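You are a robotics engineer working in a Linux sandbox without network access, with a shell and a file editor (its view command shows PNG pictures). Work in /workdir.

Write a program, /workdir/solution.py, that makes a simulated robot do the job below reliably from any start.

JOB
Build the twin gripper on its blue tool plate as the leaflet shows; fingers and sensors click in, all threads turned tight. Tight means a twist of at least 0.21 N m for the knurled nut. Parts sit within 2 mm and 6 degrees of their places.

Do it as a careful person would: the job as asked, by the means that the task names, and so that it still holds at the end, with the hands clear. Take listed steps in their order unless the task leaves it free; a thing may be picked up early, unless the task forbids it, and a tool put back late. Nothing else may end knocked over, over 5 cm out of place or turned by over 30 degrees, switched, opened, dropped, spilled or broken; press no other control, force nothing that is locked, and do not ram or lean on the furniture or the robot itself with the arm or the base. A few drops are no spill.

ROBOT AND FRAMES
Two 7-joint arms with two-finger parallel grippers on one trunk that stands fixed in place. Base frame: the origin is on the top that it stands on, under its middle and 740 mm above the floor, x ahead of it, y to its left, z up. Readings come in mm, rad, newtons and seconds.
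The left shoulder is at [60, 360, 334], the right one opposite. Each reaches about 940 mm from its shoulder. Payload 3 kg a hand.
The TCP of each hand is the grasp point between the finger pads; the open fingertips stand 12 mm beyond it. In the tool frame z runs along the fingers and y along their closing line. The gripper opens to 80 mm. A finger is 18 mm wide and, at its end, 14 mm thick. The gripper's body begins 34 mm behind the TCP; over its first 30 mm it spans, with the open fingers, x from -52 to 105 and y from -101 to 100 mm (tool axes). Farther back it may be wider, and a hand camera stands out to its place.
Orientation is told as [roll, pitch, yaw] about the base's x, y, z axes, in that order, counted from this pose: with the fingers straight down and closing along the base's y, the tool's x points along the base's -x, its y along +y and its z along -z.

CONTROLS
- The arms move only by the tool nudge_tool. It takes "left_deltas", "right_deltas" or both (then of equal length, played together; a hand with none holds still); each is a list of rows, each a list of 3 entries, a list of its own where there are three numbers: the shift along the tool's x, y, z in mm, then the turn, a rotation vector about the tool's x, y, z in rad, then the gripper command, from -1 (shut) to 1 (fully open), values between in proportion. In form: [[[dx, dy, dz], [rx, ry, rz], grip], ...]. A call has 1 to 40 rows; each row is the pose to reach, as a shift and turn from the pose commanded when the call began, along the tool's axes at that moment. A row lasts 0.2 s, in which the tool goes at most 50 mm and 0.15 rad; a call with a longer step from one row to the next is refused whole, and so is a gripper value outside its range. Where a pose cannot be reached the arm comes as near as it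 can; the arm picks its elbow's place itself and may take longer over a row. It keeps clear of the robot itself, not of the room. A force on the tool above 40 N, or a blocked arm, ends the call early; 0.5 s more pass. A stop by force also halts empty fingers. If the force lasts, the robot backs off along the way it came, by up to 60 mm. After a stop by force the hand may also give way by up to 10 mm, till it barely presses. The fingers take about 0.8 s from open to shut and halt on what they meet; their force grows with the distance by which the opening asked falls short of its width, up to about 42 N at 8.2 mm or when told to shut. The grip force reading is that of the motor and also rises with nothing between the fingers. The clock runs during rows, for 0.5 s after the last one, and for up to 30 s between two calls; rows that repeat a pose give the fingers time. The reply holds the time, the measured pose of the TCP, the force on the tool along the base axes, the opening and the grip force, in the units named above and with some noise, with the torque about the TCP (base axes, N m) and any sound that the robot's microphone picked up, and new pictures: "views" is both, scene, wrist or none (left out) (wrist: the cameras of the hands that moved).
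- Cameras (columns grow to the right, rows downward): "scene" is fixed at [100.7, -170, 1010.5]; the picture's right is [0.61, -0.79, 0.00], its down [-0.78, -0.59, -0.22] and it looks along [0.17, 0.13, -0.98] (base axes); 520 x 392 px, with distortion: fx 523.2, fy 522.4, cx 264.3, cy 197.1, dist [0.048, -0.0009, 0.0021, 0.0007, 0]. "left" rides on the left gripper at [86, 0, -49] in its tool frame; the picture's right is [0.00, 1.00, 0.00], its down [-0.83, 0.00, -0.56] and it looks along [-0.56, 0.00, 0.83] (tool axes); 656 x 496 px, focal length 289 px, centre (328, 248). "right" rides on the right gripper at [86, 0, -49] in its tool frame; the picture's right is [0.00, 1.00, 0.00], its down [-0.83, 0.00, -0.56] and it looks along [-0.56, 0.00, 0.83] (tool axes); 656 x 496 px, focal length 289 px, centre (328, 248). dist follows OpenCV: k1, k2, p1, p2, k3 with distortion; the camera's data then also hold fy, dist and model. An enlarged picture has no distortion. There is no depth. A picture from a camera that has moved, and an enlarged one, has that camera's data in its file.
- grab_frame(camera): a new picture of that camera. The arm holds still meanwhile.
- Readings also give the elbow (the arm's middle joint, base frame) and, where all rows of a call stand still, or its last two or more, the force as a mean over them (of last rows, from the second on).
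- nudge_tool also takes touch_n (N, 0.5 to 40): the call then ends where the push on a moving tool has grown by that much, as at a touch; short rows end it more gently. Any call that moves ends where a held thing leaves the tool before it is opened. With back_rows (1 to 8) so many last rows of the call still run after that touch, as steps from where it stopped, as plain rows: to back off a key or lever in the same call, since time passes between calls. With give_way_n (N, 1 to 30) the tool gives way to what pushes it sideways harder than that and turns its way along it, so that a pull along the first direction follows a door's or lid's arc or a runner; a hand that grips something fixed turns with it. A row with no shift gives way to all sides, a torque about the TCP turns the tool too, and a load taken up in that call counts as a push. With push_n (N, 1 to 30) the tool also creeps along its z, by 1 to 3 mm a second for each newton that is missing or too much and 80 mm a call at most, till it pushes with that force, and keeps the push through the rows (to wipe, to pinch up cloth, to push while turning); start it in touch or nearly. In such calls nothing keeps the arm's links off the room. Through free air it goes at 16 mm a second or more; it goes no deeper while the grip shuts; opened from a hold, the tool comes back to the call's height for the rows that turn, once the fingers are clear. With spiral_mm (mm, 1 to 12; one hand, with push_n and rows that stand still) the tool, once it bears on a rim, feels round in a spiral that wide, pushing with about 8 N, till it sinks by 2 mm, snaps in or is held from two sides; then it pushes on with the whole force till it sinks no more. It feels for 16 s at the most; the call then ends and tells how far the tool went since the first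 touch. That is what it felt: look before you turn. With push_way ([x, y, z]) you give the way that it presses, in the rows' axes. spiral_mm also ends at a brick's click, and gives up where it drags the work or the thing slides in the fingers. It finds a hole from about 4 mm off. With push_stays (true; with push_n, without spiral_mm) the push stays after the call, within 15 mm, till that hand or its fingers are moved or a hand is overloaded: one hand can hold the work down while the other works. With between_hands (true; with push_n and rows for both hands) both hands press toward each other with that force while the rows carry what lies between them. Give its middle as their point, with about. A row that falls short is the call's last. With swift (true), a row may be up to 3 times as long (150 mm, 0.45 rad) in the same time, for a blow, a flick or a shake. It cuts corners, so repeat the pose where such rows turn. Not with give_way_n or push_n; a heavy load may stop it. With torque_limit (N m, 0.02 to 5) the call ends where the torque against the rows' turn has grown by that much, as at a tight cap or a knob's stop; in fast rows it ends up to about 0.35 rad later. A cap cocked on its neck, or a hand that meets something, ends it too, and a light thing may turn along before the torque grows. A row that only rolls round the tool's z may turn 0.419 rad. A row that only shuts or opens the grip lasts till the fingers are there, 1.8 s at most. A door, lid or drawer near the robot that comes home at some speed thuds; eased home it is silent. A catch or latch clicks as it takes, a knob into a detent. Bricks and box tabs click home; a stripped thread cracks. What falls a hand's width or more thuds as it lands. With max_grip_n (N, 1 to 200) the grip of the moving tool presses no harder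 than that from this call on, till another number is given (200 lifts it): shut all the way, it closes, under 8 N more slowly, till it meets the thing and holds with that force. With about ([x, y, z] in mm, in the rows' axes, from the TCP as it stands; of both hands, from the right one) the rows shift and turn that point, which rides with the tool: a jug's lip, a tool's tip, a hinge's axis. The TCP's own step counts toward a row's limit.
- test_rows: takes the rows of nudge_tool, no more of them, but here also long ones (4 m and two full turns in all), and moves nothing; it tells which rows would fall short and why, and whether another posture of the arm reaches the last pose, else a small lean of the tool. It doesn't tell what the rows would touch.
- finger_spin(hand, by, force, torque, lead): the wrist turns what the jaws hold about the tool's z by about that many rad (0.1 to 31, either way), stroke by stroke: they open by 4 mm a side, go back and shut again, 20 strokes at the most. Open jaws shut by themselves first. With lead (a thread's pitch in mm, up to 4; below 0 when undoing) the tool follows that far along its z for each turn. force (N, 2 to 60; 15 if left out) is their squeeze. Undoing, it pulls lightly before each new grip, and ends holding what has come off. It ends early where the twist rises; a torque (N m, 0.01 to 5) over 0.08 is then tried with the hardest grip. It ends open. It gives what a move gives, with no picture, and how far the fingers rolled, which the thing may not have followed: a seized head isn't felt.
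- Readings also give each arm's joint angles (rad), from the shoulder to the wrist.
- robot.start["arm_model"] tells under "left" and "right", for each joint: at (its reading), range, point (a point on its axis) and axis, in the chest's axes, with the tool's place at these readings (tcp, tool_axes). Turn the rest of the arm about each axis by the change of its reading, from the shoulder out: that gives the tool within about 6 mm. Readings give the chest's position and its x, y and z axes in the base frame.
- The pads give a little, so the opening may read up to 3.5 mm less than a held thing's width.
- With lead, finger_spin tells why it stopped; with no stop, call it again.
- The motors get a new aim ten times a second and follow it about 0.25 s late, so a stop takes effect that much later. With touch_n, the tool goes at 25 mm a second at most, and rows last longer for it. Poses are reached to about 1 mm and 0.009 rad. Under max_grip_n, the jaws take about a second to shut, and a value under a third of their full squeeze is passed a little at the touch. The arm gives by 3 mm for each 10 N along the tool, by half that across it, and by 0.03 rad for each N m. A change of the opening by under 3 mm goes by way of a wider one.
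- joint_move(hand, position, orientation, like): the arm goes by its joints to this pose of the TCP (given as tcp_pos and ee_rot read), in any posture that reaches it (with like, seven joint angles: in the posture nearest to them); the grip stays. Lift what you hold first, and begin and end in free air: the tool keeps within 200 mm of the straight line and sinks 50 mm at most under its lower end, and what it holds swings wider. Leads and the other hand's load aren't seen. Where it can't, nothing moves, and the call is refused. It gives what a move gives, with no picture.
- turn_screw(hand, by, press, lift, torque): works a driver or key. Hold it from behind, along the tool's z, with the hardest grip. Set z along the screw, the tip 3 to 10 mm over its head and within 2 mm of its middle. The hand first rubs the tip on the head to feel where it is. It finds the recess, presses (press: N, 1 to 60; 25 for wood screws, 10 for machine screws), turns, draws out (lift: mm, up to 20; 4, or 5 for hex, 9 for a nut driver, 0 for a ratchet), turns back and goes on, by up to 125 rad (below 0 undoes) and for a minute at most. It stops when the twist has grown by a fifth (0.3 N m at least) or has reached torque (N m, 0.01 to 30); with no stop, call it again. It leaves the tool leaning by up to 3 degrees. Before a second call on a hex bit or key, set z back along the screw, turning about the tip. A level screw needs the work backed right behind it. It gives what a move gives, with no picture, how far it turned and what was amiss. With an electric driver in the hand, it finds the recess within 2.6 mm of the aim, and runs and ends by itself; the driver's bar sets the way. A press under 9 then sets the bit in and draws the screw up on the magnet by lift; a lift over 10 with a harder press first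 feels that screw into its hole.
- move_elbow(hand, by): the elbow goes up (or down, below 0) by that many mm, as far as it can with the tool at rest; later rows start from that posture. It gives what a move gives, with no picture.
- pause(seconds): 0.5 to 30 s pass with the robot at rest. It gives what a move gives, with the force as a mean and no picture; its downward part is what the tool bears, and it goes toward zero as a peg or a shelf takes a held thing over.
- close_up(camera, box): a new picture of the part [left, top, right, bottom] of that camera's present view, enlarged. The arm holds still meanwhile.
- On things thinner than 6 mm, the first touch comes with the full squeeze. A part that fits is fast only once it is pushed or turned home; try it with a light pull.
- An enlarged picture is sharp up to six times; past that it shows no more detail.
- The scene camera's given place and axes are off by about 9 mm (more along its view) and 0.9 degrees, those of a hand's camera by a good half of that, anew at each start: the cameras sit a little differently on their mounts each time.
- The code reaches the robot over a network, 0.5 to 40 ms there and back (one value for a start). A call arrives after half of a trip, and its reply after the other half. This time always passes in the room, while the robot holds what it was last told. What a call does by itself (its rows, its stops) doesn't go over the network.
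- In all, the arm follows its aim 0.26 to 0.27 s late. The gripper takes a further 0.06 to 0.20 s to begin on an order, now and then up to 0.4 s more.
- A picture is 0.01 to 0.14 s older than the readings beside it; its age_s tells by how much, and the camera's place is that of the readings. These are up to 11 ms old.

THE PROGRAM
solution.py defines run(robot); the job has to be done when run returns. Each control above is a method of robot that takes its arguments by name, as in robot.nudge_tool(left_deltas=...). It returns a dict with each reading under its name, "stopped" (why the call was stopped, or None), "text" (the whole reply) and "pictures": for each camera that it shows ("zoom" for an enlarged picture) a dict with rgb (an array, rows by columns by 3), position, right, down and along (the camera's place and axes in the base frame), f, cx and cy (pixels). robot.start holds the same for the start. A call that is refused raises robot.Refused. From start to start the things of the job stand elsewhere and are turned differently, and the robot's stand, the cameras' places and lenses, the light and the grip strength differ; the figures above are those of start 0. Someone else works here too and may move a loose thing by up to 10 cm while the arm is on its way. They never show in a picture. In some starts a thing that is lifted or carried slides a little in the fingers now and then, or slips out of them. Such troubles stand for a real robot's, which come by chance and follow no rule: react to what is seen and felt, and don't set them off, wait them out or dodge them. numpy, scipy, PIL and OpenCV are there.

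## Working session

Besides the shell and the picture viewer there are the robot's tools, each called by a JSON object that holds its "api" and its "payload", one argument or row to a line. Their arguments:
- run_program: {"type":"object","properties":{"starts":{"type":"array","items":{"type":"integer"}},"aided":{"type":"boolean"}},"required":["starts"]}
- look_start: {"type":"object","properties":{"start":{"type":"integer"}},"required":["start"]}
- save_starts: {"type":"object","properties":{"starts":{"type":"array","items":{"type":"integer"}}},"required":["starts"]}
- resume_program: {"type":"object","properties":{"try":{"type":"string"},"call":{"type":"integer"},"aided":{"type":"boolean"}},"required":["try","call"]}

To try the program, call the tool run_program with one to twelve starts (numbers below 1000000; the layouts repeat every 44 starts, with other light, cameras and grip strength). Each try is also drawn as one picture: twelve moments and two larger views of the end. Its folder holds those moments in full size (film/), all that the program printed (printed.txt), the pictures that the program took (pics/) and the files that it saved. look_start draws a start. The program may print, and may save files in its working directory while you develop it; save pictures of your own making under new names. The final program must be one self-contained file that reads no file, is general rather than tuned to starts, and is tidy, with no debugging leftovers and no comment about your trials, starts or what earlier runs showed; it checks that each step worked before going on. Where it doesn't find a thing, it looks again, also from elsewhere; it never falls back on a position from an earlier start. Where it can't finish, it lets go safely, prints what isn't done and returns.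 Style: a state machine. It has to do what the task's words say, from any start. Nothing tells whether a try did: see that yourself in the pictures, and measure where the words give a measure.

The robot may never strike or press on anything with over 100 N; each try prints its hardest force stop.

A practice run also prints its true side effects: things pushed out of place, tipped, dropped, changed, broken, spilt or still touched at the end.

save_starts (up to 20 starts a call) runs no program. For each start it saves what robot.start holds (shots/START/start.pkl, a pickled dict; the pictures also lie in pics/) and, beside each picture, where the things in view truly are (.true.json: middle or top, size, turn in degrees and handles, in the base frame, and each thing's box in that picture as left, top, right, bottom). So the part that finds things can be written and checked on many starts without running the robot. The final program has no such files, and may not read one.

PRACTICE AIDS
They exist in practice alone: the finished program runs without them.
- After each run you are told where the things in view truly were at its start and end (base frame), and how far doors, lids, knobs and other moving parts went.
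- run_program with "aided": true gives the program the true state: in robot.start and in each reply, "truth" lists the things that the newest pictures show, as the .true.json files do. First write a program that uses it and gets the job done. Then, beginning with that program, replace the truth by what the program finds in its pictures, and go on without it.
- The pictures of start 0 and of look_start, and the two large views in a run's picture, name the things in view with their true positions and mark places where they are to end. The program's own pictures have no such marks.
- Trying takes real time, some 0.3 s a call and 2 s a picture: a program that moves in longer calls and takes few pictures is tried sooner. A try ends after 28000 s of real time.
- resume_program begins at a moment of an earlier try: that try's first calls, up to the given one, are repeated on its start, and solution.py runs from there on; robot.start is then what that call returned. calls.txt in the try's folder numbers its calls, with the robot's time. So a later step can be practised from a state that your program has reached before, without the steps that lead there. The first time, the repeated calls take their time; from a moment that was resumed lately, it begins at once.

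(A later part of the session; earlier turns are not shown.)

```bash
cd /workdir && sed -n 270,520p src/i_build.py; cat dev_log.py dev_record.py
```

```text
        arm.snaps = self.stops = 0
        if self.place.slot and self.place.slot.started:
            return self.screw if self.kind is NUT else self.check
        dragging = self.place.slot and self.place.slot.filled
        thing = self.scene.plate if dragging else thing
        before = thing.pose
        self.scene.track([arm.look()], thing)
        change = thing.pose @ inverse(before)
        if self.scene.doubt is not None or distance(thing.pose, before) > 6 or abs(change[1, 0]) > 0.2:
            return self.choose
        pick.pose = change @ pick.pose
        return self.drag if dragging else self.grip

    def drag(self):
        """Takes the plate by a body and slides it a little, to where the hands get at all its slots."""
        arm, pick, plate = self.arm, self.pick, self.scene.plate
        before = plate.pose
        self.close_on_part()
        start = arm.pose
        arm.move(self.place.pose @ pick.grasp.pose, step=2, roll=0.02, touch_n=15)
        way = untwist(inverse(before) @ arm.pose @ inverse(start) @ before)
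        plate.pose = before @ twist(way * (1, 1, 0, 0, 0, 1))
        self.let_go(13)
        arm.rise(Planner.HOVER, step=15)
        self.scene.track([arm.look()], plate)
        self.scene.dragged = self.scene.dragged @ inverse(before) @ plate.pose
        return self.choose

    def grip(self):
        arm, pick = self.arm, self.pick
        self.close_on_part()
        self.scene.loose.remove(pick.thing)
        offset = (inverse(arm.pose) @ pick.pose @ pick.grasp.pose)[:3, 3] * (1, 0, 1)
        self.held = self.gripped = shift(*offset) @ inverse(pick.grasp.pose)
        arm.load = carry(self.held, self.kind.coarse)
        arm.rise(10, step=4)
        arm.rise(Planner.HOVER - 10, step=20)
        return self.deliver

    def deliver(self):
        self.check_hold()
        self.arm.travel(self.place.hover, self.scene.cover())
        self.check_hold()
        return self.insert if self.place.holder else self.set_down

    def set_down(self):
        """Puts the part on the mat, for another grasp or the other hand."""
        arm, kind = self.arm, self.kind
        self.sight_hold(arm.look())
        to_blade = 0.012 * np.sign(round(kind.points[:, 0].mean()))  # a finger falls unless it is let go leaning so
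        goal = self.place.pose @ turn(to_blade * Y) @ inverse(self.held)
        arm.move(shift(z=8) @ goal, step=20)
        self.check_hold()
        arm.move(shift(z=-5) @ goal, step=0.7, touch_n=2.5)
        self.let_go(13)
        self.give_back(0)
        arm.rise(Planner.HOVER, step=15)
        self.scene.track([arm.look()], self.scene.loose[-1])
        return self.choose

    def insert(self):
        """Lines the part up by sight and pushes it in, more gently than would make it slide in the fingers."""
        arm, place = self.arm, self.place
        if self.tries == 0:
            arm.move(shift(z=place.depth + 8) @ self.sight(), step=12)
        goal = self.sight()
        if self.tries > 1:
            goal = shift(0.9 * np.cos(2.4 * self.tries), 0.9 * np.sin(2.4 * self.tries)) @ goal
        push = 6 if self.kind is NUT else min(18 if place.slot else 10, 0.62 * arm.squeeze)
        arm.move(shift(z=place.depth + 3) @ goal, step=2)
        arm.move(shift(z=-6) @ goal, step=0.9, touch_n=push)
        self.check_hold()
        if self.kind is NUT:
            return self.start_nut
        if self.height() < (place.depth - 3.5 if self.kind in CLICKING else 3):
            if self.kind in CLICKING and place.slot and not arm.snaps:
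                arm.move(shift(z=-10) @ goal, step=0.9, touch_n=self.CLICK)
            return self.release
        self.tries += 1
        arm.move(shift(z=place.depth + 7) @ goal, step=4)
        if self.tries > 4:
            arm.shunned.append(place.hover)
            place.slot = None
            raise Trouble(f'the {self.kind.name} does not go in')
        return self.insert

    def release(self):
        self.let_go()
        if self.place.slot:
            self.place.slot.started = True
        self.arm.rise(55, step=15)
        self.tries = 0
        return self.check

    def check(self):
        """Looks whether the part sits in its place; a sensor or a finger must also have clicked."""
        height, slot = self.sight_seated(), self.place.slot
        if height is None:
            return self.choose
        if slot and self.kind in CLICKING and (height > self.SEATED or not self.arm.snaps):
            if self.tries < 2 and height < slot.depth - 3:
                return self.press
        if slot and height < self.SEATED * (2 if self.stops else 1):
            self.scene.mark(slot, True)
        elif slot and self.kind is NUT:
            return self.screw
        else:
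            self.give_back(height)
        return self.choose

    def press(self):
        """Presses the part home with the shut fingertips."""
        arm, points = self.arm, self.kind.points
        self.tries += 1
        top = carry(self.place.pose, points[points[:, 2] > points[:, 2].max() - 0.1]).mean(0)
        tip = carry(arm.aim, [(-9 * np.sign(round(arm.aim[2, 0], 1)), 0, FINGERTIP)])[0]
        goal = shift(*(top - tip)) @ arm.aim
        arm.move(shift(z=self.place.depth + 10) @ goal, step=10)
        arm.move(opening=0)
        arm.move(shift(z=-12) @ goal, step=1.2, touch_n=self.CLICK)
        arm.move(shift(z=28) @ goal, step=10)
        arm.move(opening=self.pick.grasp.width + Planner.RELEASE)
        return self.check

    # -- the nuts

    def start_nut(self):
        """Gives the nut its first turn on the stud, and leaves it there."""
        arm = self.arm
        self.place.slot.started = True
        arm.move(arm.aim @ turn(self.place.stroke * Z), roll=0.2, push_n=6, torque_limit=0.1)
        self.leave_nut()
        return self.screw

    def leave_nut(self):
        """Opens the fingers and rolls them back for the next stroke."""
        self.let_go()
        self.arm.move(self.place.pose @ self.pick.grasp.pose, step=4)

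    def meet_nut(self):
        """Brings the open fingers round the nut on its stud; returns its height, or None if it is not there."""
        height = self.sight_seated()
        if height is not None and not self.arm.move(self.place.pose @ self.pick.grasp.pose, step=4, touch_n=10):
            raise Trouble('the fingers did not reach the nut')
        return height

    def screw(self):
        """Runs the nut down by a few strokes with a light grip, which slips before it drags the plate."""
        arm, width, height = self.arm, self.pick.grasp.width, self.meet_nut()
        if height is None:
            return self.choose
        self.tries += 1
        if self.tries > 4 and height > self.place.depth - 0.8:
            self.give_back(height)
            raise Trouble('the nut has not taken the thread')
        if self.tries > 30:
            print('the nut does not run down')
            return self.give_up
        push = {'push_n': 5} if height > self.place.depth - 1.5 else {}
        if arm.wind(self.place.stroke, width - 3, width + Planner.RELEASE, torque_limit=0.1, **push):
            return self.screw
        self.leave_nut()
        return self.tighten

    def tighten(self):
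        """Turns the nut with the hardest grip till the twist has stopped the hand twice; a push holds the plate."""
        arm, slot, height = self.arm, self.place.slot, self.meet_nut()
        if height is None:
            return self.choose
        if height > self.SEATED:
            return self.screw
        slot.twists += 1
        if slot.twists > 16:
            print('the nut does not get tight')
            return self.give_up
        arm.move(opening=0)
        push = {'push_n': min(0.8 * (arm.squeeze - 18), 14)} if arm.squeeze > 20 else {}
        arm.move(arm.aim @ turn(min(self.place.stroke, 0.6) * Z), roll=0.025,
                 torque_limit=self.TIGHT[min(slot.twists // 4, 2)], **push)
        self.stops += 'torque grew' in (arm.stopped or '')
        self.leave_nut()
        return self.tighten if self.stops < 2 else self.release

    # -- ends

    def recover(self):
        """After trouble: rises clear, with the part if it is still in the fingers."""
        arm = self.arm
        arm.pause()
        if self.held is not None and self.place.slot and self.place.slot.started:
            self.let_go()
        if self.held is not None and not self.holding():
            self.scene.doubt = arm.pose[:3, 3]
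            self.held, arm.load = None, NO_POINTS
        if self.held is None and arm.squeeze > 10 and arm.width > 2:
            arm.move(opening=arm.width + 10)
        arm.rise_above(85)
        return self.choose if self.scene.open_mat is not None else self.survey

    def inspect(self):
        """Looks at the finished work from three sides, and takes up again whatever is not in its place."""
        scene = self.scene
        self.inspections += 1
        self.arm.rise_above(135)
        middle = carry(scene.plate.pose, [50 * Z])[0]
        views = self.look_round(self.nearest_arm(middle), middle, (290, 380, 480), 270)
        scene.track(views, scene.plate)
        for slot in scene.slots:
            if scene.plate.rating > 0 and slot.kind is not BUSH:
                seen = scene.in_hole(slot.kind, scene.seat(slot), slot.depth, views)
                raised = seen.rating > self.SEEN and seen.pose[2, 3] > slot.place[2] + self.SEATED
                if raised or 0 < seen.rating < self.SEEN - 0.15:
                    scene.mark(slot, False)
                    slot.started = True
        return self.finish if self.inspections > 2 or (scene.plate.rating > 0 and not scene.due()) else self.choose

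    def give_up(self):
        """Puts down what is still in the fingers: on a free place if it can, else straight below."""
        arm = self.arm
        if self.holding():
            with contextlib.suppress(Trouble):
                self.scene.stands.clear()
                place = self.planner.place_for(arm, self.pick, None, self.held)
                if place:
                    arm.travel(place.hover, self.scene.cover())
            with contextlib.suppress(Trouble):
                arm.rise(-5 - carry(arm.pose, arm.load)[:, 2].min(), step=4, touch_n=3)
                self.let_go(13)
        return self.finish

    def finish(self):
        for slot in self.scene.slots:
            if not slot.filled:
                print(f'not done: {slot}')
        for arm in (self.arm, self.arm.other):
            with contextlib.suppress(Trouble):
                arm.rise_above(135)
                arm.park(self.scene.cover())
        return None


def run(robot):
    Builder(robot).run()


CAP = 4200
LOG = open('log.txt', 'w')
def note(*a): print(*a, file=LOG, flush=True)
def sixs(p): v = untwist(p); return f'{v[:3]} {np.degrees(v[3:]).round(1)}'

def run(robot):
    robot = Recorder(robot)
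    b = Builder(robot)
    t00 = time.time(); events = []
    def true_near(kind, mid):
        return min((t for t in robot.last.get('truth') or [] if t['name'] == kind.name), key=lambda t: np.linalg.norm(t['centre'] - mid), default=None)
    step0 = b.step
    def step(state):
        robot.tag = state.__name__; t0 = time.time()
        note(f'== {state.__name__} call {len(robot.log)} t={robot.last["t"]:.0f} real={t0-t00:.0f}')
        if t0 - t00 > CAP: note('   !! CAP'); events.append('CAP'); return None
        if state.__name__ in ('choose', 'inspect', 'finish'):
            S = b.scene
            pickle.dump(dict(start={k: v for k, v in robot.start.items() if k != 'pictures'}, things=[(t.kind.name, t.pose) for t in S.things], heights=S.fixtures.heights, open_mat=S.open_mat,
                             slots=[(s.filled, s.started) for s in S.slots], arms=[a.side for a in b.planner.arms]), open('scene.pkl' if b.moves == 0 else 'last.pkl', 'wb'))
        nxt = step0(state)
        if state.__name__ == 'choose' and nxt == b.approach:
            p, q = b.pick, b.place
            note(f'   PLAN {p.arm.side} {p.thing.kind.name} at {p.thing.middle.round()} up{p.thing.pose[2,2]:.1f} lean {np.degrees(p.grasp.lean):.0f} w{p.grasp.width} open {p.opening} m{p.merit:.2f} q{p.hover.round(1)} -> {q.slot or ("stand" if q.holder else q.pose[:2,3].round())} m{q.merit:.2f} stroke {np.degrees(q.stroke):.0f} cpu {time.time()-t0:.0f}')
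        if state.__name__ in ('take_stock', 'find'):
            note('   stock', ' '.join(f'{t.kind.name.replace(" finger", "").split()[-1]}{t.rating:.2f}' for t in b.scene.things), 'missing', [k.name for k in PARTS if b.scene.missing(k) > 0])
        if state.__name__ == 'calibrate':
            pickle.dump({a.side: a.mount for a in b.planner.arms}, open('mounts.pkl', 'wb'))
            note('   mounts', [(a.side, sixs(a.mount)) for a in b.planner.arms])
        return nxt
    b.step = step
    play0 = Arm.play
    def play(arm, rows, **kw):
        ok = play0(arm, rows, **kw)
        tail = [l for l in arm.text.split('chest axes')[-1].split('\n')[1:] if not l.startswith('stop')]
        if robot.tag in ('insert', 'start_nut', 'screw', 'tighten', 'release', 'set_down', 'press', 'drag') or tail or (arm.stopped):
            rel = ''
            if b.place: rel = ('part-place ' + str(((arm.pose @ b.held) - b.place.pose)[:3, 3].round(1))) if b.held is not None else 'tool ' + str((lambda v: np.r_[v[:3], 57.3 * v[3:]].round(1))(untwist(inverse(b.place.pose @ b.pick.grasp.pose) @ arm.pose)))
            note(f'   mv#{len(robot.log)-1}', ' '.join(f'{k[:5]}{v:.3g}' for k, v in kw.items()), rel, 'F', arm.force.round(1), f'w{arm.width:.1f} sq{arm.squeeze:.0f}', (arm.stopped or '').replace('stopped in ', '').replace(' hand)', ')').replace('the force on the tool changed by as much as', 'touch')[:50], *[l[:70] for l in tail])
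        return ok
    Arm.play = play
    hold0 = b.sight_hold
    def sight_hold(view):
        r = hold0(view)
        v = untwist(b.held @ inverse(b.gripped)); mid = carry(view.tool @ b.held, [b.kind.middle])[0]; tr = true_near(b.kind, mid)
        note(f'      hold {np.r_[v[:3], v[3:] * 57.3].round(1)} s={r:.2f}', f'true-est {(tr["centre"] - mid).round(1)} tilt {tr["tilt"]}' if tr else '')
        return r
    b.sight_hold = sight_hold
    follow0 = b.follow_holder
    def follow_holder(view, part):
        h = b.place.holder; p0 = h.pose
        try: follow0(view, part)
        finally:
            v = untwist(inverse(p0) @ h.pose)
            note(f'      {h.kind.name[-5:]} d {v[:2].round(1)} {v[5] * 57.3:.1f} r={h.rating:.2f}')
    b.follow_holder = follow_holder
    hole0 = Scene.in_hole
    def in_hole(s, kind, seat, depth, views):
        t = hole0(s, kind, seat, depth, views); tr = true_near(kind, t.middle)
        note(f'      seated {kind.name} dz {t.pose[2, 3] - seat[2, 3]:.2f} r={t.rating:.2f}', f'true {tr["foot_top_z"]} yaw {tr["yaw"]} off {np.linalg.norm((tr["centre"] - t.middle)[:2]):.0f}' if tr else '')
        return t
    Scene.in_hole = in_hole
    lose0 = Scene.lose
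    def lose(s, thing):
        tr = true_near(thing.kind, thing.middle)
        note('   LOST', thing.kind.name, thing.middle.round(), f'true {tr["centre"]} tilt {tr["tilt"]}' if tr else '')
        lose0(s, thing)
    Scene.lose = lose
    import builtins
    def say(*a, **k):
        if 'file' not in k: note('   !!', *a)
        else: builtins.print(*a, **k)
    globals()['print'] = say
    try:
        b.run()
    except Exception:
        note(traceback.format_exc()); builtins.print(traceback.format_exc()[-150:])
    robot.save()
    builtins.print(f'filled {sum(s.filled for s in b.scene.slots)} moves {b.moves} troubles {b.troubles} real={time.time()-t00:.0f}', *events)


# ---------------------------------------------------------------- development only
import pickle, time, traceback
np.set_printoptions(suppress=True, precision=2, linewidth=200)


class Recorder:
    def __init__(self, robot):
        self.robot, self.start, self.Refused, self.log = robot, robot.start, robot.Refused, []
        self.last = dict(robot.start)
        self.log.append(('start', {}, self.pack(robot.start), ''))
        self.tag = ''

    def pack(self, reply):
        out = dict(reply)
        out['pictures'] = {k: {**p, 'rgb': cv2.imencode('.png', p['rgb'])[1].tobytes()} for k, p in (reply.get('pictures') or {}).items()}
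        return out

    def __getattr__(self, name):
        def call(**kw):
            try:
                reply = getattr(self.robot, name)(**kw)
            except self.Refused as x:
                self.log.append((name, kw, str(x), self.tag))
                raise
            self.log.append((name, kw, self.pack(reply), self.tag))
            self.last.update(reply)
            return reply
        return call

    def save(self):
        pickle.dump(self.log, open('log.pkl', 'wb'))
```

```bash
cd /workdir && cat src/g_scene.py src/f_search.py
```

```text
# ---------------------------------------------------------------- what is on the table

@dataclass(eq=False)
class Slot:
    """Where one part belongs."""
    step: int       # in the leaflet
    kind: Kind
    place: tuple    # of the seated part, in the plate's frame
    depth: float    # how far the part goes in after it reaches the rim
    started: bool = False  # a part is in it, but not known to be home
    filled: bool = False
    twists: int = 0        # how often its nut has been turned hard

    def __str__(self):
        return f'the {self.kind.name} on the {"left" if self.place[0] < 0 else "right"}'


def leaflet():
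    """The parts in the leaflet's order; the plate's label is at -y."""
    return [Slot(step, kind, (52 * side + x, y, z), depth)
            for step, kind, (x, y, z), depth in (
                (2, BUSH, (0, 12, 3), 9), (3, BODY, (0, 12, 12), 15), (4, NUT, (0, -42, 20), 7),
                (5, SENSOR, (0, 47, 4), 8), (6, VEE, (-12.5, 12, 61), 9), (6, FLAT, (12.5, 12, 61), 9))
            for side in SIDES]


class Scene:
    """The plate with what is fitted to it, the loose parts and the fixtures."""
    AREA = (20, -880), (620, 460)
    FOUND, PLAIN = 0.6, 0.74  # the ratings from which a thing counts as seen, and as plainly seen

    def __init__(self):
        self.slots = leaflet()
        self.plate = None
        self.loose, self.stands = [], []
        self.fixtures = self.headroom()
        self.open_mat = None
        self.doubt = None         # a place where things are not as expected
        self.dragged = np.eye(4)  # how far the robot has moved the plate, in the plate's own frame

    @staticmethod
    def headroom(*edge):
        """A relief that covers anything which may stand on the table."""
        relief = Relief.of_room(*edge)
        x, _ = Relief.places()
        np.maximum(relief.heights, np.where(x > 40, np.clip(1.75 * (x - 470), 125, 270), Relief.NOTHING),
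                   out=relief.heights)
        return relief

    @property
    def things(self):
        return [self.plate] * bool(self.plate) + self.loose + self.stands

    def others(self, thing):
        return [other for other in self.things if other is not thing]

    def relief(self, *without):
        relief = Relief(self.fixtures.heights)
        for thing in self.things:
            if thing not in without:
                relief.add(thing.points)
        for slot in self.slots:
            if slot.started and slot not in without:
                relief.add(carry(shift(z=slot.depth) @ self.seat(slot), slot.kind.points))
        return relief

    def cover(self, height=60):
        """The relief with all of the table taken as filled to a height, since things may have been moved."""
        return Relief(np.maximum(self.relief().heights, np.where(Relief.places()[0] > 40, height, Relief.NOTHING)))

    def due(self):
        """The open slots of the leaflet's next step."""
        step = min((slot.step for slot in self.slots if not slot.filled), default=None)
        return [slot for slot in self.slots if slot.step == step and not slot.filled]

    def seat(self, slot):
        return self.plate.pose @ shift(*slot.place)

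    @contextlib.contextmanager
    def plate_at(self, pose):
        """Supposes for a while that the plate lay elsewhere."""
        before, self.plate.pose = self.plate.pose, pose
        yield
        self.plate.pose = before

    def mark(self, slot, filled):
        """Notes a slot's state; the plate's shape takes in the parts on it."""
        slot.filled, slot.started = filled, False
        shapes = [shape.moved(np.array(slot.place)) for slot in self.slots if slot.filled for shape in slot.kind.shapes]
        self.plate.kind = Kind(PLATE.name, PLATE.shapes + shapes, step=PLATE.step)

    def missing(self, kind):
        """How many parts of a kind are still needed but not known."""
        return (sum(slot.kind is kind and not (slot.filled or slot.started) for slot in self.slots)
                - sum(thing.kind is kind for thing in self.loose))

    def rough_plate(self, views):
        """The largest blue patch on the table as a pose, or None."""
        volume = Volume(views, *self.AREA)
        blue = ndimage.binary_opening(volume.paint('blue', 12) > 0.4, np.ones((7, 7)))
        labels, count = ndimage.label(ndimage.binary_fill_holes(blue))
        sizes = np.bincount(labels[labels > 0], minlength=count + 1)
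        if sizes.max() * Relief.CELL ** 2 < 9000:
            return None
        middle, size, angle = cv2.minAreaRect(volume.places[labels == sizes.argmax()].astype(np.float32))
        return shift(*middle) @ turn(np.radians(angle + 90 * (size[0] < size[1])) * Z)

    def calibrate(self, arm, views, rough):
        """Finds how a hand's camera sits on its mount, and the plate with it; tells whether that worked."""
        results = []
        for start in (rough, rough @ turn(np.pi * Z)):
            def plate(numbers):
                return start @ twist([*numbers[6:8], 0, 0, 0, numbers[8]])

            def as_seen(numbers, view):
                return view.pose @ inverse(twist(numbers[:6])) @ inverse(view.pose) @ plate(numbers)

            arm.mount = np.eye(4)
            numbers = fit(PLATE, views, as_seen, [6, 6, 12, 0.015, 0.015, 0.015, 8, 8, 0.06],
                          [18, 14, 10, 8, 5, 3, 2, 1.2, 1, 1])
            arm.mount = twist(numbers[:6])
            results.append((Thing(PLATE, plate(numbers), rate(PLATE, plate(numbers), views) or 0.0), arm.mount))
        best, arm.mount = max(results, key=lambda result: result[0].rating)
        if best.rating > self.FOUND:
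            self.plate = best
        return best.rating > self.FOUND

    def find_stands(self, volume):
        for kind in (FINGER_STAND, SENSOR_STAND):
            found = [refine(guess, volume.views, self.things) for guess in volume.candidates(kind, kind.rests[0], 4)]
            found = [stand for stand in found if stand.rating > self.FOUND
                     and not any(stand.overlaps(thing) for thing in self.things)]
            self.stands += sorted(found, key=lambda stand: -stand.rating)[:1]

    def in_hole(self, kind, seat, depth, views):
        """The part that may be in a hole, at the height at which it fits the pictures best."""
        return max((refine(Thing(kind, shift(z=height) @ seat), views, self.things,
                           (0.1, 0.1, 3, 0, 0, 0), (3, 2, 1, 0.7)) for height in spread(0, depth, 4)),
                   key=lambda thing: thing.rating)

    def search(self, volume):
        """Looks for the missing parts: in their slots, plainly on the table, then also on top of something."""
        for slot in self.due():
            if self.missing(slot.kind) > 0 and not slot.started:
                slot.started = self.in_hole(slot.kind, self.seat(slot), slot.depth, volume.views).rating > 0.65
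        found = []
        for heights, least in (((0,), self.PLAIN), ((6, 12), self.FOUND)):
            guesses = [guess for kind in PARTS if self.missing(kind) > 0 for height in heights
                       for rest in kind.rests for guess in volume.candidates(kind, shift(z=height) @ rest, 4)]
            found += [refine(guess, volume.views, self.things) for guess in guesses if self.has_room(guess)]
            for thing in sorted(found, key=lambda thing: -thing.rating):
                if thing.rating > least - 0.15 and self.missing(thing.kind) > 0 and self.has_room(thing):
                    thing = self.settle(thing, volume.views)
                    if thing.rating > least and self.has_room(thing):
                        self.loose.append(thing)

    def track(self, views, focus=None, held=()):
        """Checks the things in view; fits the one in focus anew, and forgets those that are gone."""
        for thing in [thing for thing in self.things if thing is focus or thing not in self.stands]:
            others = self.others(thing) + list(held)
            corners, share = carry(thing.pose, thing.kind.coarse), 0.6 if thing in self.loose else 0.1
            near = [view for view in views if view.scale(thing.middle) > 0.7 and view.sees(corners, others).mean() > share]
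            rating = rate(thing.kind, thing.pose, near, others) if near else None
            if rating is None or (thing is not focus and rating > self.FOUND):
                continue
            seen = refine(thing, near, others)
            if seen.rating < self.PLAIN:
                wider = refine(thing, near, others, (8, 8, 0, 0, 0, 0.2), (12, 8, 5, 3, 2, 1.2, 1))
                seen = wider if wider.rating > seen.rating + 0.03 else seen
            if seen.rating > self.FOUND:
                thing.pose, thing.rating = seen.pose, seen.rating
            elif thing not in self.stands and (thing is focus or seen.rating < self.FOUND - 0.15):
                self.lose(thing)

    def lose(self, thing):
        self.doubt = thing.middle
        if thing is self.plate:
            self.plate.rating = 0.0
        elif thing in self.loose:
            self.loose.remove(thing)

    def find_plate(self, volume):
        """Looks for the plate after it has been moved."""
        found = [refine(Thing(guess.kind, pose), volume.views, (), (6, 6, 0, 0, 0, 0.08), (10, 6, 3, 2, 1.2, 1))
                 for guess in volume.candidates(self.plate.kind, np.eye(4), 3)
                 for pose in (guess.pose, guess.pose @ turn(np.pi * Z))]
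        for seen in found:
            if seen.rating > max(self.FOUND, self.plate.rating):
                self.plate.pose, self.plate.rating = seen.pose, seen.rating

    def has_room(self, thing):
        in_the_open = self.open_mat is None or self.open_mat[Relief.cells(thing.middle)]
        return in_the_open and not any(thing.overlaps(other) for other in self.things)

    def settle(self, thing, views):
        """The thing flat on the table, unless it fits the pictures clearly better raised or leaning."""
        flat = refine(Thing(thing.kind, shift(z=-thing.points[:, 2].min()) @ thing.pose), views, self.things)
        raised = refine(thing, views, self.things, (3, 3, 5, 0.1, 0.1, 0.15), (5, 3, 2, 1.2, 1))
        return raised if raised.rating > flat.rating + 0.04 and raised.points[:, 2].min() > -1.5 else flat

    def map_fixtures(self, volume):
        """Takes what is neither mat nor a known thing for a fixture; those in front are leaning leaflets."""
        x, y = np.moveaxis(volume.places, -1, 0)
        mat = volume.paint('mat', 0)
        known = Relief()
        for thing in self.things:
            known.add(thing.points)
        edge = y[ndimage.binary_opening(mat > 0.5, np.ones((9, 9)))].min()
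        on_table = y > edge
        unknown = (mat < 0.15) & on_table & (x > 150) & (known.widen(4)[volume.window] < 0)
        unknown = ndimage.binary_opening(np.pad(unknown, 11, 'edge'), np.ones((21, 21)))[11:-11, 11:-11]
        behind_front = Relief.CELL * np.cumsum(ndimage.maximum_filter1d(unknown & (x > 440), 21, axis=1), axis=0)
        heights = np.where(unknown, np.where(x > 440, np.minimum(2 * behind_front + 8, 270), 100), Relief.NOTHING)
        self.fixtures = self.headroom(edge)
        self.fixtures.heights[volume.window] = np.maximum(Relief.of_room(edge).heights[volume.window], heights)
        self.open_mat = np.zeros(Relief.SIZE, bool)
        self.open_mat[volume.window] = on_table & ~unknown


# ---------------------------------------------------------------- finding things

@dataclass(eq=False)
class Thing:
    kind: Kind
    pose: np.ndarray
    rating: float = 0.0

    @property
    def middle(self):
        return carry(self.pose, [self.kind.middle])[0]

    @property
    def points(self):
        return carry(self.pose, self.kind.points)

    def overlaps(self, other):
        if np.linalg.norm(self.middle - other.middle) > self.kind.radius + other.kind.radius:
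            return False
        small, large = sorted((self, other), key=lambda thing: thing.kind.radius)
        return large.kind.holds(carry(inverse(large.pose), small.points), 0.3).mean() > 0.2


def rate(kind, pose, views, others=()):
    """How well the pictures bear out a thing at a pose: about 0.8 if it is there, None if it is hidden."""
    edges = np.concatenate([view.edge_support(kind, pose, others) for view in views])
    paints = np.concatenate([view.paint_support(kind, pose, others) for view in views])
    if len(edges) < 20 or len(paints) < 4:
        return None
    return float(np.sqrt(max(edges.mean(), 0) * paints.mean()))


def refine(thing, views, others=(), freedom=(3, 3, 0, 0, 0, 0.15), reaches=(3, 2, 1.2, 1)):
    """The thing shifted and turned about its middle, within the freedom, to fit the pictures."""
    middle = thing.middle
    free = np.flatnonzero(freedom)

    def model(numbers, _=None):
        six = np.zeros(6)
        six[free] = numbers
        return shift(*middle) @ twist(six) @ shift(*-middle) @ thing.pose

    views = [view for view in views if view.sees(carry(thing.pose, thing.kind.coarse)).any()]
    if not views:
        return Thing(thing.kind, thing.pose)
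    pose = model(fit(thing.kind, views, model, np.array(freedom)[free], reaches, others))
    return Thing(thing.kind, pose, rate(thing.kind, pose, views, others) or 0.0)


class Volume:
    """The mean of what several pictures show at each point of a grid above the table."""
    LEVEL = 4.0
    LEVELS = 18
    BORDER = 56  # cells
    FULL = 16    # the whole number that stands for one in the maps

    def __init__(self, views, low, high):
        first, last = (np.array(Relief.cells(np.array(corner))) for corner in (low, high))
        self.window = tuple(slice(a, b) for a, b in zip(first, last))
        self.places = np.dstack([place[self.window] for place in Relief.places()])
        self.shape = self.places.shape[:2]
        self.views, self.layer = views, functools.cache(self.make_layer)

    def paint(self, name, height):
        inner = slice(self.BORDER, -self.BORDER)
        return self.layer(round(height / self.LEVEL))[PAINTS.index(name), inner, inner] / self.FULL

    def make_layer(self, level):
        """One map for each paint and two for the edges, with a blank border."""
        points = np.dstack([self.places, np.full(self.shape, level * self.LEVEL)])
        total, count = np.zeros(self.shape + (len(PAINTS) + 2,), np.float32), np.zeros(self.shape, np.float32)
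        for view in self.views:
            pixels = view.project(points)
            seen = cv2.erode(sample(view.free, pixels), np.ones((3, 3), np.uint8))
            paints, edges = sample(view.paints, pixels) / np.float32(255), edge_field(sample(view.tone, pixels), 0.35)
            total += np.dstack([paints, edges]) * seen[..., None]
            count += seen
        maps = np.moveaxis(np.rint(self.FULL * total / (count[..., None] + 0.2)), -1, 0).astype(np.int16)
        return np.pad(maps, ((0, 0), (self.BORDER,) * 2, (self.BORDER,) * 2))

    def gather(self, points, channels, weights):
        """For a thing at each place, the weighted sum of the maps at its samples."""
        cells = np.rint(points / (Relief.CELL, Relief.CELL, self.LEVEL)).astype(int)
        cells = np.clip(cells + (self.BORDER, self.BORDER, 0), 0, (2 * self.BORDER, 2 * self.BORDER, self.LEVELS - 1))
        total = np.zeros(self.shape, np.int16)
        for (i, j, level), channel, weight in zip(cells, channels, np.rint(self.FULL * weights).astype(np.int16)):
            if weight:
                total += weight * self.layer(int(level))[channel, i:i + self.shape[0], j:j + self.shape[1]]
        return total / np.float32(self.FULL ** 2)

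    def match(self, kind, pose):
        """For each place how well the thing would fit there, as seen from above."""
        eye = carry(inverse(pose), [(0, 0, 3000)])[0]
        edges, patches = kind.visible_edges(eye), kind.visible_patches(eye)
        edges, patches = edges[::len(edges) // 90 + 1], patches[::len(patches) // 50 + 1]
        points, (dx, dy, _) = carry(pose, edges[:, :3]), pose[:3, :3] @ edges[:, 3:].T
        channels = np.repeat([len(PAINTS), len(PAINTS) + 1], len(edges))
        along = self.gather(np.vstack([points, points]), channels, np.r_[dx ** 2 - dy ** 2, -2 * dx * dy])
        painted = self.gather(carry(pose, patches[:, :3]), patches[:, 6].astype(int), np.ones(len(patches)))
        return np.sqrt(np.maximum(along, 0) * painted / len(edges) / len(patches))

    def candidates(self, kind, rest, count):
        """The likeliest poses for a thing that rests in the given way."""
        upright = kind.rounded and abs(rest[2, 2]) > 0.9
        poses = [turn(yaw * Z) @ rest for yaw in circle(1 if upright else int(np.clip(kind.radius, 16, 60)) // 2 * 2)]
        scores = np.array([self.match(kind, pose) for pose in poses])
        best = scores.max(0)
        peaks = np.argwhere((best == ndimage.maximum_filter(best, 7)) & (best > 0.2))
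        peaks = sorted(map(tuple, peaks), key=lambda peak: -best[peak])[:count]
        return [Thing(kind, shift(*self.places[peak]) @ poses[scores[:, peak[0], peak[1]].argmax()], best[peak])
                for peak in peaks]
```

```bash
cd /workdir && cat src/c_vision.py
```

```text
# ---------------------------------------------------------------- pictures

PICTURE = np.array([656.0, 496.0])
FOCAL = 289.0
MAT_COLOUR = np.array([-0.31, -0.2, 4.7], np.float32)
CAMERA = shift(86, 0, -49) @ turn(-0.595 * Y) @ turn(np.pi / 2 * Z)  # in the tool frame


def edge_field(image, floor):
    """Per pixel the clear edge that runs there, as cos and sin of twice its normal's angle."""
    dx, dy = (cv2.Sobel(image, cv2.CV_32F, *order, scale=1 / 8) for order in ((1, 0), (0, 1)))
    xx, yy, xy = (cv2.GaussianBlur((a * b).sum(2), (0, 0), 0.6) for a, b in ((dx, dx), (dy, dy), (dx, dy)))
    return np.dstack([xx - yy, 2 * xy]) / (xx + yy + floor ** 2)[..., None]


def sample(image, pixels):
    """An image's values at an array of pixels; zero outside of it."""
    flat = pixels.reshape(-1, 2).astype(np.float32)
    padded = np.resize(flat, (len(flat) // 1000 + 1, 1000, 2))
    values = cv2.remap(image, padded, None, cv2.INTER_LINEAR)
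    return values.reshape(-1, *image.shape[2:])[:len(flat)].reshape(pixels.shape[:-1] + image.shape[2:])


def ramp(values, none, full):
    """Zero at one bound and beyond, one at the other bound and beyond."""
    return np.clip((values - none) / (full - none), 0, 1)


class View:
    """One picture of a hand camera."""

    def __init__(self, picture, arm, past_load=False):
        self.arm, self.opening = arm, arm.width
        self.covered = [arm.load] if past_load and len(arm.load) else []
        self.rgb = picture['rgb']
        self.focal, self.centre = picture['f'], np.array([picture['cx'], picture['cy']]) - 0.5
        self.reported = shift(*picture['position'])
        axes = np.array([picture['right'], picture['down'], picture['along']]).T
        self.reported[:3, :3] = Rotation.from_matrix(axes).as_matrix()
        self.tool = self.reported @ inverse(CAMERA)
        colours = self.colours()[::4, ::4]
        greenish = (abs(colours - MAT_COLOUR) < (0.15, 0.15, 1.2)).all(-1)
        if greenish.mean() > 0.25 and self.focal < 1.5 * FOCAL:
            arm.mat_colour = np.median(colours[greenish], axis=0)

    @property
    def pose(self):
        return self.reported @ self.arm.mount

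    @property
    def eye(self):
        return self.pose[:3, 3]

    def project(self, points):
        seen = carry(inverse(self.pose), points)
        return seen[..., :2] / np.maximum(seen[..., 2:], 1) * self.focal + self.centre

    def scale(self, point):
        """Pixels per mm at a point."""
        return self.focal / max((point - self.eye) @ self.pose[:3, 2], 1)

    def colours(self):
        """Per pixel the logarithms of red over green, of blue over green and of green."""
        red, green, blue = cv2.split(np.log(cv2.GaussianBlur(self.rgb.astype(np.float32), (0, 0), 0.7) + 4))
        return np.dstack([red - green, blue - green, green])

    def paints(self):
        """Per pixel how well it matches each paint (0 to 255), judged against the mat's colour."""
        red, blue, light = cv2.split(self.colours() - self.arm.mat_colour)
        matches = {
            'mat': ramp(np.hypot(red, blue), 0.12, 0.06) * ramp(light, -1.6, -1.1),
            'grey': ramp(np.hypot(red - 0.3, blue - 0.13), 0.22, 0.13) * ramp(light, -1.3, -0.8),
            'dark': ramp(light, -0.3, -0.8),
            'blue': ramp(blue - red, 0.15, 0.4) * ramp(blue, 0.15, 0.3),
            'green': ramp(red, -0.15, -0.4) * ramp(blue, 0.2, 0.0),
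            'orange': ramp(red, 0.48, 0.62) * ramp(blue, 0.0, -0.2),
            'yellow': ramp(blue, -0.15, -0.35) * ramp(abs(red - 0.38), 0.25, 0.15) * ramp(light, -0.8, -0.4),
            'brass': ramp(blue - 0.4 * red, -0.1, -0.25) * ramp(abs(red - 0.3), 0.5, 0.38)}
        return (255 * np.dstack([matches[paint] for paint in PAINTS])).astype(np.uint8)

    def tone(self):
        return cv2.GaussianBlur(np.sqrt(self.rgb.astype(np.float32)), (0, 0), 0.6)

    def edge_field(self):
        return edge_field(self.tone, 0.25)

    def free(self):
        """One where the picture is not covered by the hand itself."""
        mask = np.ones(self.rgb.shape[:2], np.uint8)
        for points in [box.corners for box in finger_boxes(self.opening) + HAND[:1]] + self.covered:
            points = carry(self.tool, points + 1.2 * np.sign(points - points.mean(0)))
            cv2.fillConvexPoly(mask, cv2.convexHull(self.project(points).round().astype(np.int32)), 0)
        return cv2.erode(mask, np.ones((5, 5), np.uint8), borderValue=0)

    def sees(self, points, others=()):
        """Which points show in the picture, with other things standing in the way."""
        seen = sample(self.free, self.project(points)) > 0
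        for other in others:
            if seen.any():
                to_other = inverse(other.pose)
                seen[seen] = ~other.kind.blocks(carry(to_other, points[seen]), carry(to_other, [self.eye])[0])
        return seen

    def edges_of(self, kind, pose, others=()):
        """The edge samples of a thing that show in this picture, in its own frame."""
        edges = kind.visible_edges(carry(inverse(pose), [self.eye])[0])
        points = carry(pose, edges[:, :3])
        return edges[self.sees(points + 1.2 * unit(self.eye - points), others)]

    def edge_support(self, kind, pose, others):
        """For each edge sample in view, how clearly the picture has an edge along it."""
        edges = self.edges_of(kind, pose, others)
        points, directions = carry(pose, edges[:, :3]), edges[:, 3:] @ pose[:3, :3].T
        du, dv = unit(self.project(points + 0.1 * directions) - self.project(points)).T
        normals = unit(np.cross(points - self.eye, directions))
        found = sample(self.edge_field, self.project(points + np.array([-0.5, 0, 0.5])[:, None, None] * normals))
        return np.max(found[..., 0] * (dv ** 2 - du ** 2) - found[..., 1] * 2 * du * dv, axis=0)

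    def paint_support(self, kind, pose, others):
        """For each patch in view, how well it has its paint. Bare metal mirrors the mat unless it faces up."""
        patches = kind.visible_patches(carry(inverse(pose), [self.eye])[0])
        points, normals = carry(pose, patches[:, :3]), patches[:, 3:6] @ pose[:3, :3].T
        paints = patches[:, 6].astype(int)
        keep = ((paints > PAINTS.index('dark')) | (normals[:, 2] > 0.6)) & self.sees(points + 0.5 * normals, others)
        return sample(self.paints, self.project(points[keep]))[np.arange(keep.sum()), paints[keep]] / 255

    def find_edges(self, points, directions, reach):
        """For each edge sample a plane through the eye and the picture's nearest edge, and a weight."""
        normals = unit(np.cross(points - self.eye, directions))
        pixel = 1 / self.scale(points.mean(0))
        reach = max(reach, 1.3 * pixel)
        step = max(0.5 * pixel, reach / 12)
        offsets = np.arange(-np.ceil(reach / step) - 2, np.ceil(reach / step) + 3) * step
        grid = points[:, None] + normals[:, None] * offsets[:, None]
        profile = np.mean([sample(self.tone, self.project(grid + along * directions[:, None]))
                           for along in (-0.6, 0, 0.6)], axis=0)
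        slope = np.linalg.norm(profile[:, 2:] - profile[:, :-2], axis=2)
        before, here, after = slope[:, :-2], slope[:, 1:-1], slope[:, 2:]
        offsets = offsets[2:-2]
        appeal = np.where((here >= before) & (here > after), np.sqrt(here), 0) * np.exp(-(offsets / reach) ** 2)
        best = np.arange(len(points)), appeal.argmax(1)
        bend = np.maximum(2 * here[best] - before[best] - after[best], 1e-6)
        offset = offsets[best[1]] + step * np.clip((after[best] - before[best]) / bend / 2, -0.5, 0.5)
        weight = (appeal[best] > 0) * here[best] ** 2 / (here[best] ** 2 + 0.5 ** 2)
        return unit(np.cross(points + normals * offset[:, None] - self.eye, directions)), weight


def fit(kind, views, model, spreads, reaches, others=()):
    """The numbers for which model(numbers, view), a pose, lays a thing's edges on the pictures'."""
    spreads = np.asarray(spreads, float)
    numbers = np.zeros(len(spreads))
    for reach in reaches:
        found = []
        for view in views:
            pose = model(numbers, view)
            edges = view.edges_of(kind, pose, others)
            if len(edges) > 5:
                points = carry(pose, edges[:, :3])
                normals, weights = view.find_edges(points, edges[:, 3:] @ pose[:3, :3].T, reach)
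                slopes = [((carry(model(numbers + 1e-3 * change, view), edges[:, :3]) - points) * normals).sum(1)
                          for change in np.diag(spreads)]
                noise = np.full(len(points), np.hypot(0.15, 0.4 / view.scale(points.mean(0))))
                found.append(np.c_[((points - view.eye) * normals).sum(1), weights, noise, 1e3 * np.array(slopes).T])
        if not found:
            break
        found = np.vstack(found)
        (misses, weights, noise), slopes = found[:, :3].T, found[:, 3:]
        step = np.zeros(len(spreads))
        for _ in range(5):
            trust = weights / noise ** 2 / (1 + ((misses + slopes @ step) / np.maximum(noise, reach / 4)) ** 2) / 6
            step = -np.linalg.solve(slopes.T @ (slopes * trust[:, None]) + np.eye(len(spreads)),
                                    slopes.T @ (misses * trust) + numbers / spreads)
        numbers = numbers + step * spreads
    return numbers
```

```bash
cd /workdir && cat tmp/ref.py tmp/seq.py tmp/sim.py tmp/d2.py tmp/ed.py; ls runs/022_start*/ | head -60; free -m; nproc; df -h /workdir | tail -1; du -sh runs
```

```text
import pickle,sys,collections,numpy as np
np.set_printoptions(suppress=True,precision=2,linewidth=200)
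for s in sys.argv[1:]:
    log=pickle.load(open(f'/workdir/runs/{s}/log.pkl','rb')); C=collections.Counter(); ex={}
    for i,(n,kw,r,tag) in enumerate(log):
        if isinstance(r,dict):
            if 'left_joint angles' in r: last=r
        else:
            import re
            k=(n,re.sub(r'[-\d.]+','#',r)[:260]); C[k]+=1; ex.setdefault(k,(i,r,kw.get('hand'),np.array(last[kw['hand']+'_joint angles']) if 'hand' in kw else None,np.array(kw.get('like',0)),np.array(kw.get('position',0))))
    print('---',s)
    for k,c in C.items(): print(c,*ex[k])
import pickle,sys,numpy as np
np.set_printoptions(suppress=True,precision=2,linewidth=200)
log=pickle.load(open(f'/workdir/runs/{sys.argv[1]}/log.pkl','rb')); a,b=int(sys.argv[2]),int(sys.argv[3])
for i,(n,kw,r,tag) in enumerate(log):
    if not a<=i<=b: continue
    side=kw.get('hand') or kw.get('camera') or ('left' if 'left_deltas' in kw else 'right')
    if isinstance(r,dict) and 'left_joint angles' in r:
        tail=[l[:150] for l in r['text'].split('chest axes')[-1].split('\n')[1:]]
        print(i,tag,n,side,'pos',np.array(r[side+'_tcp_pos']).round(),'q',np.array(r[side+'_joint angles']),'F',np.array(r[side+'_force']).round(),f"w{r[side+'_grip_width']:.0f}",*tail)
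    elif isinstance(r,str): print(i,tag,n,side,'REFUSED',np.array(kw.get('position',0)).round(),np.array(kw.get('like',0)))
    else: print(i,tag,n,side)
# planner-only simulation on saved scenes: N (tmp/scenes/N.pkl) or a path
from data import *
ALL={k.name:k for k in PARTS+(PLATE,FINGER_STAND,SENSOR_STAND)}
def make(n):
    d=pickle.load(open(n if '/' in n else f'/workdir/tmp/scenes/{n}.pkl','rb'))
    f=Fake(); f.start=d['start']; arms=[Arm(f,x) for x in('left','right')]; arms[0].other,arms[1].other=arms[1],arms[0]
    S=Scene(); S.fixtures=Relief(d['heights']); S.open_mat=d['open_mat']; T=[Thing(ALL[k],p) for k,p in d['things']]
    S.plate=T[0]; S.loose=[t for t in T if t.kind in PARTS]; S.stands=[t for t in T[1:] if t.kind not in PARTS]
    for sl,(f,s) in zip(S.slots,d.get('slots',())):
        if f: S.mark(sl,True)
        sl.started=s
    return [a for a in arms if a.side in d.get('arms',('left','right'))],S
if __name__=='__main__':
  for n in sys.argv[1:]:
    arms,S=make(n); P=Planner(S,arms); out=[]; t0=time.time(); slow=0
    while S.due() and len(out)<20:
        t1=time.time(); pick,place=P.next_move(S.due()); slow=max(slow,time.time()-t1)
        if not pick:
            sl=S.due()[0]; th=min([t for t in S.loose if t.kind is sl.kind],key=lambda t:len(P.picks(t,S.relief(t),grasps(t.kind))))
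            out.append(f'STUCK({sl},picks {len(P.picks(th,S.relief(th),grasps(th.kind)))} at {th.middle.round()})'); S.loose.remove(th); S.mark(sl,True); continue
        if place.slot and place.slot.filled:
            g=place.pose@shift(*-np.array(place.slot.place)); S.dragged=S.dragged@inverse(S.plate.pose)@g; out.append(f'DRAG{(g-S.plate.pose)[:2,3].round()}'); S.plate.pose=g; continue
        S.loose.remove(pick.thing); tilt=np.degrees(np.arccos(-np.clip((pick.pose@pick.grasp.pose)[2,2],-1,1)))
        out.append(f"{pick.arm.side[0]}{pick.thing.kind.name.split()[-1 if 'finger' not in pick.thing.kind.name else 0][:3]}{'' if place.slot else '>stand' if place.holder else '>set'}{f'L{np.degrees(pick.grasp.lean):.0f}' if pick.grasp.lean>.01 else ''}:{pick.merit*100:.0f}/{place.merit*100:.0f}"+(f's{np.degrees(place.stroke):.0f}' if place.stroke else ''))
        if len(sys.argv)<3: print(out[-1],round(time.time()-t1,1),flush=True)
        if place.slot: S.mark(place.slot,True)
        else: S.loose.append(Thing(pick.thing.kind,place.pose))
    print(n,f'{time.time()-t0:.0f}s/{slow:.0f}s',' '.join(out),flush=True)
from sim import *
def desc(p):
    t=p.pose@p.grasp.pose
    return f'{p.arm.side[0]} w{p.grasp.width} lean{p.grasp.lean*57.3:.0f} tilt{np.degrees(np.arccos(-t[2,2])):.0f} open{p.opening} m{p.merit:.2f} z{t[2,3]:.0f} x{t[:3,0].round(1)}'
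def near(S,x,y): return min(S.loose,key=lambda t:np.hypot(*(t.middle[:2]-(x,y))))
if __name__=='__main__':
  arms,S=make('21'); P=Planner(S,arms)
  for sl in S.slots[:5]: S.mark(sl,True)
  S.loose=[t for t in S.loose if t.kind not in(BUSH,BODY) and t is not near(S,428,-58)]
  nut,vee,sen=near(S,231,-239),near(S,187,-234),near(S,142,-223)
  for th,wo in((nut,()),(nut,(vee,)),(vee,()),(vee,(sen,)),(vee,(sen,nut)),(sen,()),(sen,(vee,))):
    t0=time.time(); ps=P.picks(th,S.relief(th,*wo),grasps(th.kind)); print(th.kind.name,[w.kind.name for w in wo],len(ps),round(time.time()-t0,1))
    for p in ps[:4]: print('    ',desc(p))
  arms,S=make('3'); P=Planner(S,arms)
  for sl in S.slots[:11]: S.mark(sl,True)
  th=near(S,349,-385); S.loose=[th]; print(th.pose.round(2))
  for p in P.picks(th,S.relief(th),grasps(th.kind)): print('    ',desc(p))
def sub(path, old, new, count=1):
    s=open('/workdir/src/'+path).read(); assert s.count(old)>=1, (path, old[:70]); open('/workdir/src/'+path,'w').write(s.replace(old,new,count))
def between(path, start, end, new):
    s=open('/workdir/src/'+path).read(); a=s.index(start); b=s.index(end,a) if end else len(s); open('/workdir/src/'+path,'w').write(s[:a]+new+s[b:])
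runs/022_start1/:
calls.txt
film.png
last.pkl
log.pkl
log.txt
mounts.pkl
printed.txt
scene.pkl
solution.py

runs/022_start14/:
calls.txt
film.png
last.pkl
log.txt
mounts.pkl
printed.txt
scene.pkl
solution.py

runs/022_start2/:
calls.txt
film.png
last.pkl
log.pkl
log.txt
mounts.pkl
printed.txt
scene.pkl
solution.py

runs/022_start24/:
calls.txt
film.png
last.pkl
log.pkl
log.txt
mounts.pkl
printed.txt
scene.pkl
solution.py

runs/022_start26/:
calls.txt
film.png
last.pkl
log.pkl
log.txt
mounts.pkl
printed.txt
scene.pkl
solution.py

runs/022_start41/:
calls.txt
film.png
last.pkl
log.pkl
log.txt
               total        used        free      shared  buff/cache   available
Mem:            3987         343        3217          13         649        3644
Swap:              0           0           0
2
/dev/vda        252G  2.3G   79G   3% /
671M	runs
```

```bash
cd /workdir && cat tmp/data.py; for s in 1 2 24 26 41 42 43 7; do grep -c . runs/022_start$s/log.txt; done; cd tmp; python ref.py 022_start1 022_start24 022_start7 022_start2 022_start26 022_start42 022_start43 022_start41 | cut -c1-420; for s in 6 14 2; do tail -1 ../runs/022_start$s/printed.txt; tail -2 ../runs/022_start$s/calls.txt; done
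```

```text
import sys,pickle,glob,time; sys.path.insert(0,'/workdir')
import numpy as np,cv2
src=''.join(open(f).read() for f in sorted(glob.glob('/workdir/src/*.py')))
open('/workdir/tmp/lib.py','w').write(src)
from lib import *
np.set_printoptions(suppress=True, precision=2, linewidth=200)
KINDS_BY_NAME={k.name:k for k in (PLATE,BUSH,BODY,NUT,SENSOR,VEE,FLAT)}
class Fake:
    Refused=Exception
def load(path):
    log=pickle.load(open(f'/workdir/runs/{path}/log.pkl','rb'))
    f=Fake(); f.start=log[0][2]; arms={s:Arm(f,s) for s in('left','right')}; arms['left'].other,arms['right'].other=arms['right'],arms['left']
    views=[];T={}
    for i,(name,kw,r,tag) in enumerate(log):
        if not isinstance(r,dict): continue
        for t in r.get('truth') or []: T[t['name'],tuple(t['centre'])]=t
        if 'left_tcp_pos' in r:
            for a in arms.values(): a.read(r)
        if name in('grab_frame','close_up'):
            p=dict(list(r['pictures'].values())[0]); p['rgb']=cv2.imdecode(np.frombuffer(p['rgb'],np.uint8),1)
            v=View(p,arms[kw['camera']]); v.tag=tag; v.truth=r.get('truth'); v.n=i; views.append(v)
    return arms,views,list(T.values())
def true_pose(t):
    k=KINDS_BY_NAME[t['name']]
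    return shift(t['centre'][0],t['centre'][1],t['foot_top_z'][0])@turn(np.radians(t['yaw'])*Z)@k.rests[0]
def overlay(v,items,at=None,size=None,out=240,others=()):
    im=v.rgb[:,:,::-1]
    if at is None: M=np.array([[1,0,0],[0,1,0.]]); dim=(656,496)
    else:
        u=v.project([at])[0]; s=out/(size*v.scale(np.array(at))); M=np.array([[s,0,out/2-s*u[0]],[0,s,out/2-s*u[1]]]); dim=(out,out)
    im=cv2.warpAffine(im,M,dim,flags=cv2.INTER_CUBIC)
    for k,pose in items:
        e=v.edges_of(k,pose,others)
        for u in v.project(carry(pose,e[:,:3]))@M[:,:2].T+M[:,2]: cv2.circle(im,tuple((u*16).round().astype(int)),10,(255,0,255),-1,cv2.LINE_AA,4)
    return im[::-1,::-1].copy()
def sheet(ims,cols,name='/workdir/tmp/a.png'):
    ims=list(ims)+[ims[0]*0]*(-len(ims)%cols)
    cv2.imwrite(name,np.vstack([np.hstack(ims[i:i+cols]) for i in range(0,len(ims),cols)]))
SETS=['013_start0','013_start30']+[f'014_start{s}' for s in (19,21,38,12,4,40,47,13,16,46)]
593
570
488
558
88
501
53
106
--- 022_start1
314 386 it found no way there; nothing moved right [ 1.39  0.27 -1.73  2.72 -2.6  -0.53  1.46] [ 1.01 -0.25 -0.    2.82 -0.    0.57  0.49] [256.12 -49.85 174.01]
--- 022_start24
444 299 it found no way there; nothing moved left [ 0.82  0.13  0.07  2.61 -0.02  0.39 -2.28] [ 1.33  0.69  0.    1.62 -0.    0.84 -0.76] [ 222.99 -313.25  124.  ]
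--- 022_start7
4 80 it found no way there; nothing moved right [-0.64  0.32  1.77  2.75  2.53 -0.55 -0.41] [ 0.86  0.44  0.54  2.21 -0.41  0.58 -2.69] [145.06 181.85 103.  ]
--- 022_start2
--- 022_start26
--- 022_start42
--- 022_start43
2 80 it found no way there; nothing moved right [ 0.02 -0.05 -0.03  2.73 -0.02  0.47 -0.  ] [-0.78  0.29  1.69  2.71  2.56 -0.55  1.07] [ 246.01 -197.41  140.  ]
--- 022_start41
filled 12 moves 15 troubles 2 real=1885
448 1150.8 s joint_move
449 1153.3 s joint_move
filled 12 moves 20 troubles 19 real=2759
846 1744.1 s joint_move
847 1746.9 s joint_move
filled 11 moves 19 troubles 3 real=1646
473 959.8 s joint_move
474 962.8 s joint_move
```

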